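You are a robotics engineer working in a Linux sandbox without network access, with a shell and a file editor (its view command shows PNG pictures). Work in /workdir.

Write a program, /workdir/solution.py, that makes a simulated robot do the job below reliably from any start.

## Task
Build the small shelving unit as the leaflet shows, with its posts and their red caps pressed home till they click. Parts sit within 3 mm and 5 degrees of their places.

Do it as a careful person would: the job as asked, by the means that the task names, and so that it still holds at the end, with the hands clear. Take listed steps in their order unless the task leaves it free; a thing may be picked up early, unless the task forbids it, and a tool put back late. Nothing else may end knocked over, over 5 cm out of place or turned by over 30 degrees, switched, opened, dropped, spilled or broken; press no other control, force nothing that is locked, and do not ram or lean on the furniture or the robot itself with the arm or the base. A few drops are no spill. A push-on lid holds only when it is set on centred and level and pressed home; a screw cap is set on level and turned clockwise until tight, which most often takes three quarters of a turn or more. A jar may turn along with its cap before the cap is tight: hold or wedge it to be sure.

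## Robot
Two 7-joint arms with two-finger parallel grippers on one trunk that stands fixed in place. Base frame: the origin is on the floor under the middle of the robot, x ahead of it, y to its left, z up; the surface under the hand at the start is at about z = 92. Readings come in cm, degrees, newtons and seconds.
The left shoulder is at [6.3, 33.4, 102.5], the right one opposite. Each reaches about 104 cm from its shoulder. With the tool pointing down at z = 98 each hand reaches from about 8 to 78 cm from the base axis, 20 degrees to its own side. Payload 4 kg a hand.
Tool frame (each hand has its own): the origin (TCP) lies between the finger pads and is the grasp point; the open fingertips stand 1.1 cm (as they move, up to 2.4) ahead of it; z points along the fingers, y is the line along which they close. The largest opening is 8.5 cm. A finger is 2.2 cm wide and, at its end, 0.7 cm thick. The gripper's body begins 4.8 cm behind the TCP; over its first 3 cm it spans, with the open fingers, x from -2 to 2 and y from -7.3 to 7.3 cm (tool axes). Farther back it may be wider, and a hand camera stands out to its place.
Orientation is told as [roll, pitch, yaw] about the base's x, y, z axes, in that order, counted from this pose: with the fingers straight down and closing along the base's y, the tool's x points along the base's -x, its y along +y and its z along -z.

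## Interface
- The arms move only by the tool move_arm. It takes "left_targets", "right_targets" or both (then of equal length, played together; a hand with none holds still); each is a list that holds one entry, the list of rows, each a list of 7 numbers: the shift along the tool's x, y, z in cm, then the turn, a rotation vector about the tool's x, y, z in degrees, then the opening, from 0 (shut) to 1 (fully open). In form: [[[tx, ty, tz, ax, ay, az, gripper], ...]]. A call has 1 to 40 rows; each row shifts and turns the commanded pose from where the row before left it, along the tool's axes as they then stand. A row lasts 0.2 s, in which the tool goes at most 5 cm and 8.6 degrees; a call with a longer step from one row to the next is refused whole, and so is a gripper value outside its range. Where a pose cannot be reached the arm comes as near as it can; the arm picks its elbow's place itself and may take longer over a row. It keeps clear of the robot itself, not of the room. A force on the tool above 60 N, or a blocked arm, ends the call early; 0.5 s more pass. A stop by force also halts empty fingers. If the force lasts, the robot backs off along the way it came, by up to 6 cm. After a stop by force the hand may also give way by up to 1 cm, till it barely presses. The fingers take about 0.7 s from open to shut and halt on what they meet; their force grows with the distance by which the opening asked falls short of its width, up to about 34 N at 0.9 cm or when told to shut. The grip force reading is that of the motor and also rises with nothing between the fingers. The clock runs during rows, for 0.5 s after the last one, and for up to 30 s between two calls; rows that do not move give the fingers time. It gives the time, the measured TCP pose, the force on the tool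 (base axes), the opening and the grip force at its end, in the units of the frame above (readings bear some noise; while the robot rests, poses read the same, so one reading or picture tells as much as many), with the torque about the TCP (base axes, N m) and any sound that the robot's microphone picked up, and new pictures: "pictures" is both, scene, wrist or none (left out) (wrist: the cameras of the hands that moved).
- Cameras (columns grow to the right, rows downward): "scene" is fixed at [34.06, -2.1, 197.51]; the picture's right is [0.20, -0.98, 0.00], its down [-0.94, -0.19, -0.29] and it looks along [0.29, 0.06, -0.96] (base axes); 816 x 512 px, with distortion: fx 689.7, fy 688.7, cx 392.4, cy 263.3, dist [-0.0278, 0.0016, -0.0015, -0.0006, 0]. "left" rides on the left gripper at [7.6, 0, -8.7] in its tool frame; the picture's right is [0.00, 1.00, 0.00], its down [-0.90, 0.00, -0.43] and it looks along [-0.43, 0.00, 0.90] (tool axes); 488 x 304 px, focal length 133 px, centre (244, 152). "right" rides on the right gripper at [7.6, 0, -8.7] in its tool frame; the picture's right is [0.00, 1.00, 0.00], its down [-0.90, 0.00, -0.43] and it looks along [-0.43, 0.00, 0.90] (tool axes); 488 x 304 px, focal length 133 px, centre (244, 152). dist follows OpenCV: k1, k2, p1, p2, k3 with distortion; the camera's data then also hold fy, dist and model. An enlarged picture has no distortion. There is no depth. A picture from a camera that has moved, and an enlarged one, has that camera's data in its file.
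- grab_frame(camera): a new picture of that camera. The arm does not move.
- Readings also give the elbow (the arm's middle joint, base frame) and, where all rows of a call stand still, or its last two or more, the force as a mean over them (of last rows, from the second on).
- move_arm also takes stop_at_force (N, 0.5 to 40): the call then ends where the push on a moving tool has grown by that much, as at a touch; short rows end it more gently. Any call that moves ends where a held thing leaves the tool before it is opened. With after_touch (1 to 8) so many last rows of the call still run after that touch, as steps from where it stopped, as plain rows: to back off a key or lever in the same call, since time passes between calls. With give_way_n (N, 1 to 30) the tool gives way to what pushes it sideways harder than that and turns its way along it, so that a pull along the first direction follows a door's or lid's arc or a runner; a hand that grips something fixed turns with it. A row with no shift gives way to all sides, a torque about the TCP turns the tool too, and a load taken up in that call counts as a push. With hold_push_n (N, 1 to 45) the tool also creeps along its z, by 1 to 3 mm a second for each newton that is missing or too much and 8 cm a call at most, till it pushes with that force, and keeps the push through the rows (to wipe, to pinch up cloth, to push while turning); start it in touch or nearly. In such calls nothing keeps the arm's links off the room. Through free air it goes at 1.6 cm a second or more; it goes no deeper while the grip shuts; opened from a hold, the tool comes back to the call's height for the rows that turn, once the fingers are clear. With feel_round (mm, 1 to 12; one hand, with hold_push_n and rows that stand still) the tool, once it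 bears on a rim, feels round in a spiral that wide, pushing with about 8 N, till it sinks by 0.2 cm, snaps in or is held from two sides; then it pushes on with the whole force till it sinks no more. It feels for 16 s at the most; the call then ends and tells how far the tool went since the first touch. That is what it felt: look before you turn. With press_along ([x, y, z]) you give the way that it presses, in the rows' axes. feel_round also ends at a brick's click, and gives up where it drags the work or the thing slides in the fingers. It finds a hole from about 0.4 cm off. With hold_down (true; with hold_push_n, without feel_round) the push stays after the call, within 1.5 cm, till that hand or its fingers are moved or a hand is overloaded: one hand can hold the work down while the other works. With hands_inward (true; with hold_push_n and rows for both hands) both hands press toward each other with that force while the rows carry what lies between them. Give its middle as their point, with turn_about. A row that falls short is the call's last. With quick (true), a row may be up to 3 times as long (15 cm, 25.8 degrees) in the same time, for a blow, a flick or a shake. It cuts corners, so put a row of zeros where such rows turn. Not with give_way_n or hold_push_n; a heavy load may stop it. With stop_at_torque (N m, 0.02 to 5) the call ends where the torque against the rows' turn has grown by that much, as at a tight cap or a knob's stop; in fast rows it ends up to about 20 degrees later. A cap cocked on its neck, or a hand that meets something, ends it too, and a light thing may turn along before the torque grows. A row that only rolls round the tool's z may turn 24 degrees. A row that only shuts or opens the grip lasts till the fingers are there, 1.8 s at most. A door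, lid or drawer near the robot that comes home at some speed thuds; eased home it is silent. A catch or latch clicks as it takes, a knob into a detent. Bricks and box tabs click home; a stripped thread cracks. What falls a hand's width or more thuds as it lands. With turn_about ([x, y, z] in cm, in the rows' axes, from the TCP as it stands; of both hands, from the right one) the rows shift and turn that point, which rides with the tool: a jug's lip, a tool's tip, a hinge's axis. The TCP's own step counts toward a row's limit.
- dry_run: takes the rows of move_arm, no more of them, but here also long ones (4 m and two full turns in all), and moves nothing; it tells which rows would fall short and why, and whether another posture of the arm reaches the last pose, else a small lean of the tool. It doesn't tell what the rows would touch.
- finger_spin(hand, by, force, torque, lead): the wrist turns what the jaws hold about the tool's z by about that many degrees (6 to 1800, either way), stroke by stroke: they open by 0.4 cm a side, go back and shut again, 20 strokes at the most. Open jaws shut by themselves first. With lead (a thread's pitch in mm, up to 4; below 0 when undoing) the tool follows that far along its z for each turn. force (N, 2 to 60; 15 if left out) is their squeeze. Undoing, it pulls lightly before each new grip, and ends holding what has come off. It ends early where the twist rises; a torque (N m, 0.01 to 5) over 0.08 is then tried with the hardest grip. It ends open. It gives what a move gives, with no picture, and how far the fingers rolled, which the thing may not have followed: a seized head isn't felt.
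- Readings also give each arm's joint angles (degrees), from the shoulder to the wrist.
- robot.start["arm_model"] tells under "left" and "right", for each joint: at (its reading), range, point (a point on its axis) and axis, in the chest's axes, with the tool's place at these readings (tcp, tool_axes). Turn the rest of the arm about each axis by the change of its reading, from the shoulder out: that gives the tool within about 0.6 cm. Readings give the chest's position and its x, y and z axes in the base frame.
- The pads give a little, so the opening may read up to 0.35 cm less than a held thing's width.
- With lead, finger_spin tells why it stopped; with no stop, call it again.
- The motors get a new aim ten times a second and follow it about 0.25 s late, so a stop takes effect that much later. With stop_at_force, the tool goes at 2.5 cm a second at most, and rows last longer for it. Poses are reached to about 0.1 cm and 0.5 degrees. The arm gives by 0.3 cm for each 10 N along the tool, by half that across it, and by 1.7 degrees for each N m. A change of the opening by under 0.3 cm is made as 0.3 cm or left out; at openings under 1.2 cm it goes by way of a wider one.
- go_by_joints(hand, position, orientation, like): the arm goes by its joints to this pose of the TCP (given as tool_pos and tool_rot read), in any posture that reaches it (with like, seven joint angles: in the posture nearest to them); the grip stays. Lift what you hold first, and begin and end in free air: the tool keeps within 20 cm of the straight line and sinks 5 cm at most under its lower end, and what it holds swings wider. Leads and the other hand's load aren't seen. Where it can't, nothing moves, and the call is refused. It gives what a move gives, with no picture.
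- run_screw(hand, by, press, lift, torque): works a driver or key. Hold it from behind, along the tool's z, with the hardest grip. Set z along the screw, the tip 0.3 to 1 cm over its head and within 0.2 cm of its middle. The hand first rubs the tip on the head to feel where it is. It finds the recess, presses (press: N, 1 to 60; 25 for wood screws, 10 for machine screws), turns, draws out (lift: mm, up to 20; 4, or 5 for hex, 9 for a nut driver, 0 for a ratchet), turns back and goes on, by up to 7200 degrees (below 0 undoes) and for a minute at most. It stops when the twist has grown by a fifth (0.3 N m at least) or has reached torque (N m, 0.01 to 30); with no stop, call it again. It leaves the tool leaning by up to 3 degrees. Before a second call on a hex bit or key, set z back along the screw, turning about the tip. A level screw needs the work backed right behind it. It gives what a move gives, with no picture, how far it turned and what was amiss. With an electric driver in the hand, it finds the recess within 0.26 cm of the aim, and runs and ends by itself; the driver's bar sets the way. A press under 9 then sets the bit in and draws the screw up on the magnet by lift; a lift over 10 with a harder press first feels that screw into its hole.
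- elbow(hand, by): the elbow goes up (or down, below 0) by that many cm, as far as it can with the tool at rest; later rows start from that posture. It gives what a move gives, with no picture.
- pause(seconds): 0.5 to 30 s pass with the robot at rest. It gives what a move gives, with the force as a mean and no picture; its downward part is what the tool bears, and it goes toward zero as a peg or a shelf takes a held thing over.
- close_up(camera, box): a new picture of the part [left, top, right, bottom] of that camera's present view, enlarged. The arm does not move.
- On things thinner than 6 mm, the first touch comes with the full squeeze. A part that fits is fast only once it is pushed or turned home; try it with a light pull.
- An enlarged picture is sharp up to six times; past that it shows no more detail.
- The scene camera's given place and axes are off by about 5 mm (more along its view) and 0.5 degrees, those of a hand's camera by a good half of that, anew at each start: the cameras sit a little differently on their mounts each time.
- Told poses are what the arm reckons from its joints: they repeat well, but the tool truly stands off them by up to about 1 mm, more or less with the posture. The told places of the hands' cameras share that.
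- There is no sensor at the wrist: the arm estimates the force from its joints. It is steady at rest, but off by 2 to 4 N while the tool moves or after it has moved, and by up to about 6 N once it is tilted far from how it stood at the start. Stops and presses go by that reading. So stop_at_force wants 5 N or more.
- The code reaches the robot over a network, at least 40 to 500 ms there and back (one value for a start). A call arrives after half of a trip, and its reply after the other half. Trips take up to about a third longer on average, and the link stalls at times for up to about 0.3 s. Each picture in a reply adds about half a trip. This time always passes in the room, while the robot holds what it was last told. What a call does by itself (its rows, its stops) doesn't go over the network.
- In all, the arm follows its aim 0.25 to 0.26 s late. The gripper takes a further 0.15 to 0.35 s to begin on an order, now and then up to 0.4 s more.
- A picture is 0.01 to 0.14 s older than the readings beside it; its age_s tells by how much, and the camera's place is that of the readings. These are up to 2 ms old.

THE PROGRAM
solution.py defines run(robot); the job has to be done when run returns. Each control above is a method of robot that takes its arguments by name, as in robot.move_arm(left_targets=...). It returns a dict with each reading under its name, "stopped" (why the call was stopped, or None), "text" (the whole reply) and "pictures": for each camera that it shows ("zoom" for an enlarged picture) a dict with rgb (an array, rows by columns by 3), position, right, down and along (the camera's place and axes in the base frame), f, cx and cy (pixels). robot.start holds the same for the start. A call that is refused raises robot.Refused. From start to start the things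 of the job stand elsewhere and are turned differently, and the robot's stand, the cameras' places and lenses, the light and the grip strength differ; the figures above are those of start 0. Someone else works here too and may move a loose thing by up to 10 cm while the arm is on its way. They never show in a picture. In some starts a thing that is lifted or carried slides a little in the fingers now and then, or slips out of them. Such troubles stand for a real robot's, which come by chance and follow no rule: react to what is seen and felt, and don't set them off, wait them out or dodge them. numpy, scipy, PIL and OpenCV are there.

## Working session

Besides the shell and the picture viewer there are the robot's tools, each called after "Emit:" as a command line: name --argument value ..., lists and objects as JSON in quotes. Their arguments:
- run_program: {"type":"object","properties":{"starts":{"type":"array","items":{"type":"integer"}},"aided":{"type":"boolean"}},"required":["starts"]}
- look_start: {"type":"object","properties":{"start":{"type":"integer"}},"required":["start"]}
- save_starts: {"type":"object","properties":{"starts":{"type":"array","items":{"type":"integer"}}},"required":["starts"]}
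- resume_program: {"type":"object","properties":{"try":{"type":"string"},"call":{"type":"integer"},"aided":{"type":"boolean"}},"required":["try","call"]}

Start 0 reads:
time: 0.0
left_tool_pos: [35.75, 11.67, 120.17]
left_tool_rot: [0.0, 0.0, -0.1]
left_contact_force: [0.0, 0.0, 0.0]
left_moment: [0.0, 0.0, 0.0]
left_grip_width: 8.52
left_gripper_force: 0.0
left_joint angles: [36.3, 8.1, 1.1, 69.1, -0.1, 102.8, 144.8]
left_elbow: [11.11, 29.91, 144.07]
right_tool_pos: [33.83, -16.37, 121.46]
right_tool_rot: [0.1, -0.1, 0.0]
right_contact_force: [0.0, 0.0, 0.0]
right_moment: [0.0, 0.0, 0.0]
right_grip_width: 8.52
right_gripper_force: 0.0
right_joint angles: [30.6, 2.7, 0.0, 72.7, 0.0, 104.5, 149.4]
right_elbow: [8.01, -32.51, 144.52]
chest position: [0.0, 0.02, 102.5]
chest axes: [[1.0, -0.0002, 0.0], [0.0002, 1.0, 0.0], [0.0, 0.0, 1.0]]
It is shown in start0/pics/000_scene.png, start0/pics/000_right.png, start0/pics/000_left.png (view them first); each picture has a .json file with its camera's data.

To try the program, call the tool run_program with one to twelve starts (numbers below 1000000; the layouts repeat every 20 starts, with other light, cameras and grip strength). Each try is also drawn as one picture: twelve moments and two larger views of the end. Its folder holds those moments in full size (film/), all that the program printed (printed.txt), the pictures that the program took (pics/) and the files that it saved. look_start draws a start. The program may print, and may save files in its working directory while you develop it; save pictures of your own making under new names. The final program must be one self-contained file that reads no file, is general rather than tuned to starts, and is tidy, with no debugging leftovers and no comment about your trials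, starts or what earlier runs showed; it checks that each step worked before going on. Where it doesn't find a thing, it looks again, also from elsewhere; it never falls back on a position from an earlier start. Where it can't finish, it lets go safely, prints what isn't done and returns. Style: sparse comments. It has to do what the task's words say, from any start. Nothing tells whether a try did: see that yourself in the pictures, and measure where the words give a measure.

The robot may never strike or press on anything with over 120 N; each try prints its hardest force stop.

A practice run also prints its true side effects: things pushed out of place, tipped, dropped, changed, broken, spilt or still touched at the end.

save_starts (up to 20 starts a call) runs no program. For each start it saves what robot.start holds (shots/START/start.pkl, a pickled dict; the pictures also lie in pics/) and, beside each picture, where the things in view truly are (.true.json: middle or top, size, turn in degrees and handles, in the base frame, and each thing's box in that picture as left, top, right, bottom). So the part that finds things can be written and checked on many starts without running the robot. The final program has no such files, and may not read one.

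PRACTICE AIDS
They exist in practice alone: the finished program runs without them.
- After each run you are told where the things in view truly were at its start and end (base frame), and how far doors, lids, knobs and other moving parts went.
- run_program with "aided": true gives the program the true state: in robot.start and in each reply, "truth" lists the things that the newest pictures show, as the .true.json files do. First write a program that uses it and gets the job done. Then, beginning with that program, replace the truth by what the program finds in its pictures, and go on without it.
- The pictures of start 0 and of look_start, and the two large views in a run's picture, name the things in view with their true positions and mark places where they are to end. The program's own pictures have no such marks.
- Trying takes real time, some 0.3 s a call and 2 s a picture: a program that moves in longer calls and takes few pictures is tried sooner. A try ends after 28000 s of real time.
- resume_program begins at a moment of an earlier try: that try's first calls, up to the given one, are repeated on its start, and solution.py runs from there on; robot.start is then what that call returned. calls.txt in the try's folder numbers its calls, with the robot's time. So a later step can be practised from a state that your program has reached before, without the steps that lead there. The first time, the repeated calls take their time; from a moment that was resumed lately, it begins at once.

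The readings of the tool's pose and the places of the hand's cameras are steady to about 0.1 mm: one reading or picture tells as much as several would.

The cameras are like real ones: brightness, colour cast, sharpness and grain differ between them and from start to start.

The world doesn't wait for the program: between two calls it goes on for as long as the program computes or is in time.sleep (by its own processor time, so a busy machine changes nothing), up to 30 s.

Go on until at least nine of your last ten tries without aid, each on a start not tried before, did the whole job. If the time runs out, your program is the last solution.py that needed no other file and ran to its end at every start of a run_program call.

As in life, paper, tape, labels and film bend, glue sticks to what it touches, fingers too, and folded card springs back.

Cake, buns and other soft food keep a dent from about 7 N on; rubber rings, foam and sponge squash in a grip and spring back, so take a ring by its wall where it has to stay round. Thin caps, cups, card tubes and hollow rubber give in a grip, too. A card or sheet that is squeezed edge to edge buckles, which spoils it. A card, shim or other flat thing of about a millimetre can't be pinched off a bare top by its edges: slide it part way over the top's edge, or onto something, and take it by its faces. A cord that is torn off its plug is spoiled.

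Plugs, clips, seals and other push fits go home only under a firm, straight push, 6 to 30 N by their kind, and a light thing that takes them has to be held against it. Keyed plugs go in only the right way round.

```bash
cd /workdir; ls -laR . | head -50; nproc; free -g; python3 -c "import cv2, scipy, numpy; print(cv2.__version__, scipy.__version__, numpy.__version__)"
```

```text
.:
total 16
drwxr-xr-x  4 agent agent 4096 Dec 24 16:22 .
drwxr-xr-x 22 root  root  4096 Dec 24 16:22 ..
drwxr-xr-x  2 agent agent 4096 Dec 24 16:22 pics
drwxr-xr-x  3 agent agent 4096 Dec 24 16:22 start0

./pics:
total 8
drwxr-xr-x 2 agent agent 4096 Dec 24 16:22 .
drwxr-xr-x 4 agent agent 4096 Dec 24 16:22 ..

./start0:
total 12
drwxr-xr-x 3 agent agent 4096 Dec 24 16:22 .
drwxr-xr-x 4 agent agent 4096 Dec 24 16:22 ..
drwxr-xr-x 2 agent agent 4096 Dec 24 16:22 pics

./start0/pics:
total 1120
drwxr-xr-x 2 agent agent   4096 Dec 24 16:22 .
drwxr-xr-x 3 agent agent   4096 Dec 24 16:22 ..
-rw-r--r-- 1 agent agent    195 Jan  1  1970 000_left.json
-rw-r--r-- 1 agent agent 228899 Jan  1  1970 000_left.png
-rw-r--r-- 1 agent agent    195 Jan  1  1970 000_right.json
-rw-r--r-- 1 agent agent 222884 Jan  1  1970 000_right.png
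-rw-r--r-- 1 agent agent    275 Jan  1  1970 000_scene.json
-rw-r--r-- 1 agent agent 669511 Jan  1  1970 000_scene.png
2
               total        used        free      shared  buff/cache   available
Mem:               3           0           3           0           0           3
Swap:              0           0           0
4.12.0 1.16.1 2.3.5
```

View /workdir/start0/pics/000_scene.png

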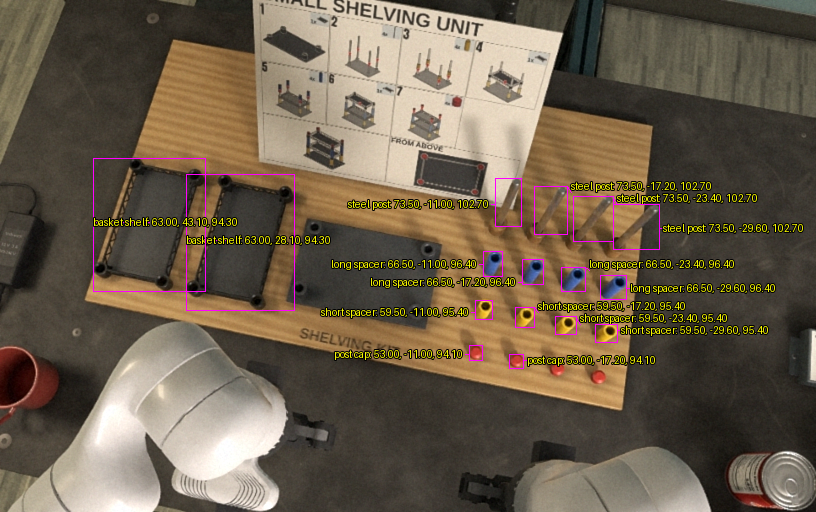

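View /workdir/start0/pics/000_right.png

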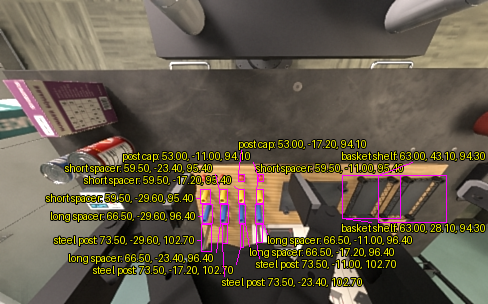

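View /workdir/start0/pics/000_left.png

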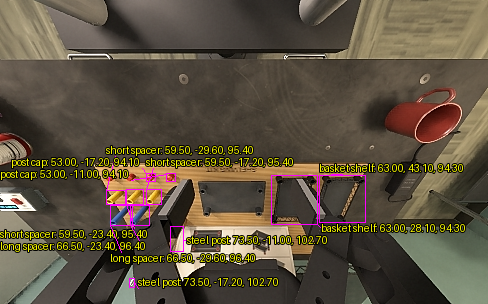

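Emit:
save_starts --starts '[0,1,2,3,4,5,6,7,8,9,10,11,12,13,14,15,16,17,18,19]'

```text
shots/0: start.pkl, pics/000_scene.true.json, pics/000_right.true.json, pics/000_left.true.json
shots/1: start.pkl, pics/000_scene.true.json, pics/000_right.true.json, pics/000_left.true.json
shots/2: start.pkl, pics/000_scene.true.json, pics/000_right.true.json, pics/000_left.true.json
shots/3: start.pkl, pics/000_scene.true.json, pics/000_right.true.json, pics/000_left.true.json
shots/4: start.pkl, pics/000_scene.true.json, pics/000_right.true.json, pics/000_left.true.json
shots/5: start.pkl, pics/000_scene.true.json, pics/000_right.true.json, pics/000_left.true.json
shots/6: start.pkl, pics/000_scene.true.json, pics/000_right.true.json, pics/000_left.true.json
shots/7: start.pkl, pics/000_scene.true.json, pics/000_right.true.json, pics/000_left.true.json
shots/8: start.pkl, pics/000_scene.true.json, pics/000_right.true.json, pics/000_left.true.json
shots/9: start.pkl, pics/000_scene.true.json, pics/000_right.true.json, pics/000_left.true.json
shots/10: start.pkl, pics/000_scene.true.json, pics/000_right.true.json, pics/000_left.true.json
shots/11: start.pkl, pics/000_scene.true.json, pics/000_right.true.json, pics/000_left.true.json
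shots/12: start.pkl, pics/000_scene.true.json, pics/000_right.true.json, pics/000_left.true.json
shots/13: start.pkl, pics/000_scene.true.json, pics/000_right.true.json, pics/000_left.true.json
shots/14: start.pkl, pics/000_scene.true.json, pics/000_right.true.json, pics/000_left.true.json
shots/15: start.pkl, pics/000_scene.true.json, pics/000_right.true.json, pics/000_left.true.json
shots/16: start.pkl, pics/000_scene.true.json, pics/000_right.true.json, pics/000_left.true.json
shots/17: start.pkl, pics/000_scene.true.json, pics/000_right.true.json, pics/000_left.true.json
shots/18: start.pkl, pics/000_scene.true.json, pics/000_right.true.json, pics/000_left.true.json
shots/19: start.pkl, pics/000_scene.true.json, pics/000_right.true.json, pics/000_left.true.json
```

```bash
cd /workdir; cat start0/pics/*.json; ls -R shots | head -40
```

```text
{"position": [28.09, 11.65, 128.76], "right": [0.0023, 1.0, -0.0008], "down": [0.9023, -0.0017, 0.4311], "along": [0.4311, -0.0017, -0.9023], "f": 133.2, "cx": 244.0, "cy": 152.0, "age_s": 0.027}{"position": [26.19, -16.49, 130.09], "right": [0.0012, 1.0, 0.0004], "down": [0.9021, -0.0013, 0.4315], "along": [0.4315, -0.0003, -0.9022], "f": 133.2, "cx": 244.0, "cy": 152.0, "age_s": 0.039}{"position": [34.06, -2.1, 197.51], "right": [0.2016, -0.9795, 0.0], "down": [-0.9367, -0.1928, -0.2922], "along": [0.2862, 0.0589, -0.9563], "f": 689.7, "cx": 392.4, "cy": 263.3, "fy": 688.7, "dist": [-0.0278, 0.0016, -0.0015, -0.0006, 0], "model": "radial", "age_s": 0.054}shots:
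0
1
10
11
12
13
14
15
16
17
18
19
2
3
4
5
6
7
8
9

shots/0:
pics
start.pkl

shots/0/pics:
000_left.json
000_left.png
000_left.true.json
000_right.json
000_right.png
000_right.true.json
000_scene.json
000_scene.png
000_scene.true.json

shots/1:
pics
start.pkl
```

```bash
cd /workdir; cat shots/0/pics/000_scene.true.json; echo; python3 -c "
import pickle, pprint
s=pickle.load(open('shots/0/start.pkl','rb'))
for k,v in s.items():
    if k=='pictures':
        for c,p in v.items(): print(c,{a:(b.shape if a=='rgb' else b) for a,b in p.items()})
    else: print(k); pprint.pprint(v)
"
python3 -c "
from PIL import Image
for g in range(5):
    W=Image.new('RGB',(1632,1024))
    for i in range(4):
        W.paste(Image.open(f'shots/{g*4+i}/pics/000_scene.png'),((i%2)*816,(i//2)*512))
    W.save(f'pics/ov{g}.png')
"
```

```text
{"time_s": 0.0, "things": [{"name": "short spacer", "centre": [59.5, -11.0, 95.4], "size": [2.0, 1.9, 4.5], "yaw": -90.0, "tilt": 0, "foot_top_z": [93.2, 97.7], "box": [475, 300, 492, 319]}, {"name": "short spacer", "centre": [59.5, -17.2, 95.4], "size": [2.0, 1.9, 4.5], "yaw": -90.0, "tilt": 0, "foot_top_z": [93.2, 97.7], "box": [515, 307, 534, 327]}, {"name": "short spacer", "centre": [59.5, -23.4, 95.4], "size": [2.0, 1.9, 4.5], "yaw": -90.0, "tilt": 0, "foot_top_z": [93.2, 97.7], "box": [555, 316, 576, 334]}, {"name": "short spacer", "centre": [59.5, -29.6, 95.4], "size": [2.0, 1.9, 4.5], "yaw": -90.0, "tilt": 0, "foot_top_z": [93.2, 97.7], "box": [595, 324, 617, 342]}, {"name": "basket shelf", "centre": [63.0, 28.1, 94.3], "size": [20.2, 12.1, 2.2], "yaw": 0.0, "tilt": 0, "foot_top_z": [93.2, 95.4], "box": [186, 174, 294, 310]}, {"name": "long spacer", "centre": [66.5, -11.0, 96.4], "size": [2.0, 1.9, 6.5], "yaw": -90.0, "tilt": 0, "foot_top_z": [93.2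, 99.7], "box": [483, 251, 502, 276]}, {"name": "long spacer", "centre": [66.5, -17.2, 96.4], "size": [2.0, 1.9, 6.5], "yaw": -90.0, "tilt": 0, "foot_top_z": [93.2, 99.7], "box": [522, 259, 543, 284]}, {"name": "long spacer", "centre": [66.5, -23.4, 96.4], "size": [2.0, 1.9, 6.5], "yaw": -90.0, "tilt": 0, "foot_top_z": [93.2, 99.7], "box": [561, 267, 585, 291]}, {"name": "long spacer", "centre": [66.5, -29.6, 96.4], "size": [2.0, 1.9, 6.5], "yaw": -90.0, "tilt": 0, "foot_top_z": [93.2, 99.7], "box": [600, 275, 626, 299]}, {"name": "basket shelf", "centre": [63.0, 43.1, 94.3], "size": [20.2, 12.1, 2.2], "yaw": 0.0, "tilt": 0, "foot_top_z": [93.2, 95.4], "box": [93, 158, 205, 291]}, {"name": "steel post", "centre": [73.5, -11.0, 102.7], "size": [1.2, 1.2, 19.0], "yaw": -90.0, "tilt": 0, "foot_top_z": [93.2, 112.2], "box": [495, 178, 521, 226]}, {"name": "steel post", "centre": [73.5, -17.2, 102.7], "size": [1.2, 1.2, 19.0], "yaw": -90.0, "tilt": 0, "foot_top_z": [93.2, 112.2], "box": [534, 186, 567, 234]}, {"name": "steel post", "centre": [73.5, -23.4, 102.7], "size": [1.2, 1.2, 19.0], "yaw": -90.0, "tilt": 0, "foot_top_z": [93.2, 112.2], "box": [573, 196, 613, 241]}, {"name": "steel post", "centre": [73.5, -29.6, 102.7], "size": [1.2, 1.2, 19.0], "yaw": -90.0, "tilt": 0, "foot_top_z": [93.2, 112.2], "box": [613, 204, 659, 249]}, {"name": "post cap", "centre": [53.0, -11.0, 94.1], "size": [1.9, 1.9, 1.8], "yaw": -90.0, "tilt": 0, "foot_top_z": [93.2, 95.0], "box": [469, 345, 482, 360]}, {"name": "post cap", "centre": [53.0, -17.2, 94.1], "size": [1.9, 1.9, 1.8], "yaw": -90.0, "tilt": 0, "foot_top_z": [93.2, 95.0], "box": [509, 354, 523, 368]}]}
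stopped
None
text
('time: 0.0\n'
 'left_tool_pos: [35.75, 11.67, 120.17]\n'
 'left_tool_rot: [0.0, 0.0, -0.1]\n'
 'left_contact_force: [0.0, 0.0, 0.0]\n'
 'left_moment: [0.0, 0.0, 0.0]\n'
 'left_grip_width: 8.52\n'
 'left_gripper_force: 0.0\n'
 'left_joint angles: [36.3, 8.1, 1.1, 69.1, -0.1, 102.8, 144.8]\n'
 'left_elbow: [11.11, 29.91, 144.07]\n'
 'right_tool_pos: [33.83, -16.37, 121.46]\n'
 'right_tool_rot: [0.1, -0.1, 0.0]\n'
 'right_contact_force: [0.0, 0.0, 0.0]\n'
 'right_moment: [0.0, 0.0, 0.0]\n'
 'right_grip_width: 8.52\n'
 'right_gripper_force: 0.0\n'
 'right_joint angles: [30.6, 2.7, 0.0, 72.7, 0.0, 104.5, 149.4]\n'
 'right_elbow: [8.01, -32.51, 144.52]\n'
 'chest position: [0.0, 0.02, 102.5]\n'
 'chest axes: [[1.0, -0.0002, 0.0], [0.0002, 1.0, 0.0], [0.0, 0.0, 1.0]]')
time
0.0
left_tool_pos
[35.75, 11.67, 120.17]
left_tool_rot
[0.0, 0.0, -0.1]
left_contact_force
[0.0, 0.0, 0.0]
left_moment
[0.0, 0.0, 0.0]
left_grip_width
8.52
left_gripper_force
0.0
left_joint angles
[36.3, 8.1, 1.1, 69.1, -0.1, 102.8, 144.8]
left_elbow
[11.11, 29.91, 144.07]
right_tool_pos
[33.83, -16.37, 121.46]
right_tool_rot
[0.1, -0.1, 0.0]
right_contact_force
[0.0, 0.0, 0.0]
right_moment
[0.0, 0.0, 0.0]
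right_grip_width
8.52
right_gripper_force
0.0
right_joint angles
[30.6, 2.7, 0.0, 72.7, 0.0, 104.5, 149.4]
right_elbow
[8.01, -32.51, 144.52]
chest position
[0.0, 0.02, 102.5]
chest axes
[[1.0, -0.0002, 0.0], [0.0002, 1.0, 0.0], [0.0, 0.0, 1.0]]
scene {'position': array([ 34.06,  -2.1 , 197.51]), 'right': array([ 0.2016, -0.9795,  0.    ]), 'down': array([-0.9367, -0.1928, -0.2922]), 'along': array([ 0.2862,  0.0589, -0.9563]), 'f': 689.7, 'cx': 392.4, 'cy': 263.3, 'fy': 688.7, 'dist': array([-0.0278,  0.0016, -0.0015, -0.0006,  0.    ]), 'model': 'radial', 'age_s': 0.054, 'rgb': (512, 816, 3)}
right {'position': array([ 26.19, -16.49, 130.09]), 'right': array([1.2e-03, 1.0e+00, 4.0e-04]), 'down': array([ 0.9021, -0.0013,  0.4315]), 'along': array([ 4.315e-01, -3.000e-04, -9.022e-01]), 'f': 133.2, 'cx': 244.0, 'cy': 152.0, 'age_s': 0.039, 'rgb': (304, 488, 3)}
left {'position': array([ 28.09,  11.65, 128.76]), 'right': array([ 2.3e-03,  1.0e+00, -8.0e-04]), 'down': array([ 0.9023, -0.0017,  0.4311]), 'along': array([ 0.4311, -0.0017, -0.9023]), 'f': 133.2, 'cx': 244.0, 'cy': 152.0, 'age_s': 0.027, 'rgb': (304, 488, 3)}
arm_model
{'left': {'at': [36.3, 8.08, 1.07, 69.07, -0.14, 102.81, 144.81],
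          'axis': [[0.0, 0.0, -1.0],
                   [0.5919, 0.806, 0.0],
                   [0.1133, -0.0832, 0.9901],
                   [0.5769, 0.8168, 0.0026],
                   [0.796, -0.5629, 0.2224],
                   [0.5773, 0.8165, 0.0002],
                   [0.0006, -0.0001, -1.0]],
          'point': [[6.0, 33.0, -12.84],
                    [6.32, 33.43, 0.0],
                    [9.08, 32.2, 20.83],
                    [11.1, 29.92, 41.66],
                    [27.32, 17.67, 46.29],
                    [35.74, 11.69, 48.64],
                    [35.74, 11.68, 31.9]],
          'range': [[-175.0, 175.0],
                    [-126.0, 126.0],
                    [-175.0, 175.0],
                    [2.0, 145.0],
                    [-175.0, 175.0],
                    [-117.0, 117.0],
                    [-175.0, 175.0]],
          'slides': [False, False, False, False, False, False, False],
          'tcp': [35.75, 11.67, 17.69],
          'tool_axes': [[-1.0, 0.0013, -0.0006],
                        [0.0013, 1.0, -0.0001],
                        [0.0006, -0.0001, -1.0]]},
 'right': {'at': [30.56, 2.68, 0.01, 72.75, -0.03, 104.49, 149.43],
           'axis': [[0.0, 0.0, 1.0],
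                    [-0.5085, 0.8611, 0.0],
                    [-0.0403, -0.0238, -0.9989],
                    [-0.5084, 0.8611, 0.0],
                    [-0.8334, -0.4921, -0.2515],
                    [-0.5085, 0.861, 0.0005],
                    [-0.001, -0.0012, 1.0]],
           'point': [[6.0, -33.0, -12.84],
                     [6.27, -33.46, 0.0],
                     [7.45, -33.51, 21.01],
                     [7.97, -32.46, 42.03],
                     [25.02, -21.66, 47.27],
                     [33.84, -16.43, 49.94],
                     [33.84, -16.39, 33.19]],
           'range': [[-175.0, 175.0],
                     [-126.0, 126.0],
                     [-175.0, 175.0],
                     [2.0, 145.0],
                     [-175.0, 175.0],
                     [-117.0, 117.0],
                     [-175.0, 175.0]],
           'slides': [False, False, False, False, False, False, False],
           'tcp': [33.86, -16.38, 18.99],
           'tool_axes': [[-1.0, 0.0, -0.001],
                         [0.0, 1.0, 0.0012],
                         [0.001, 0.0012, -1.0]]}}
```

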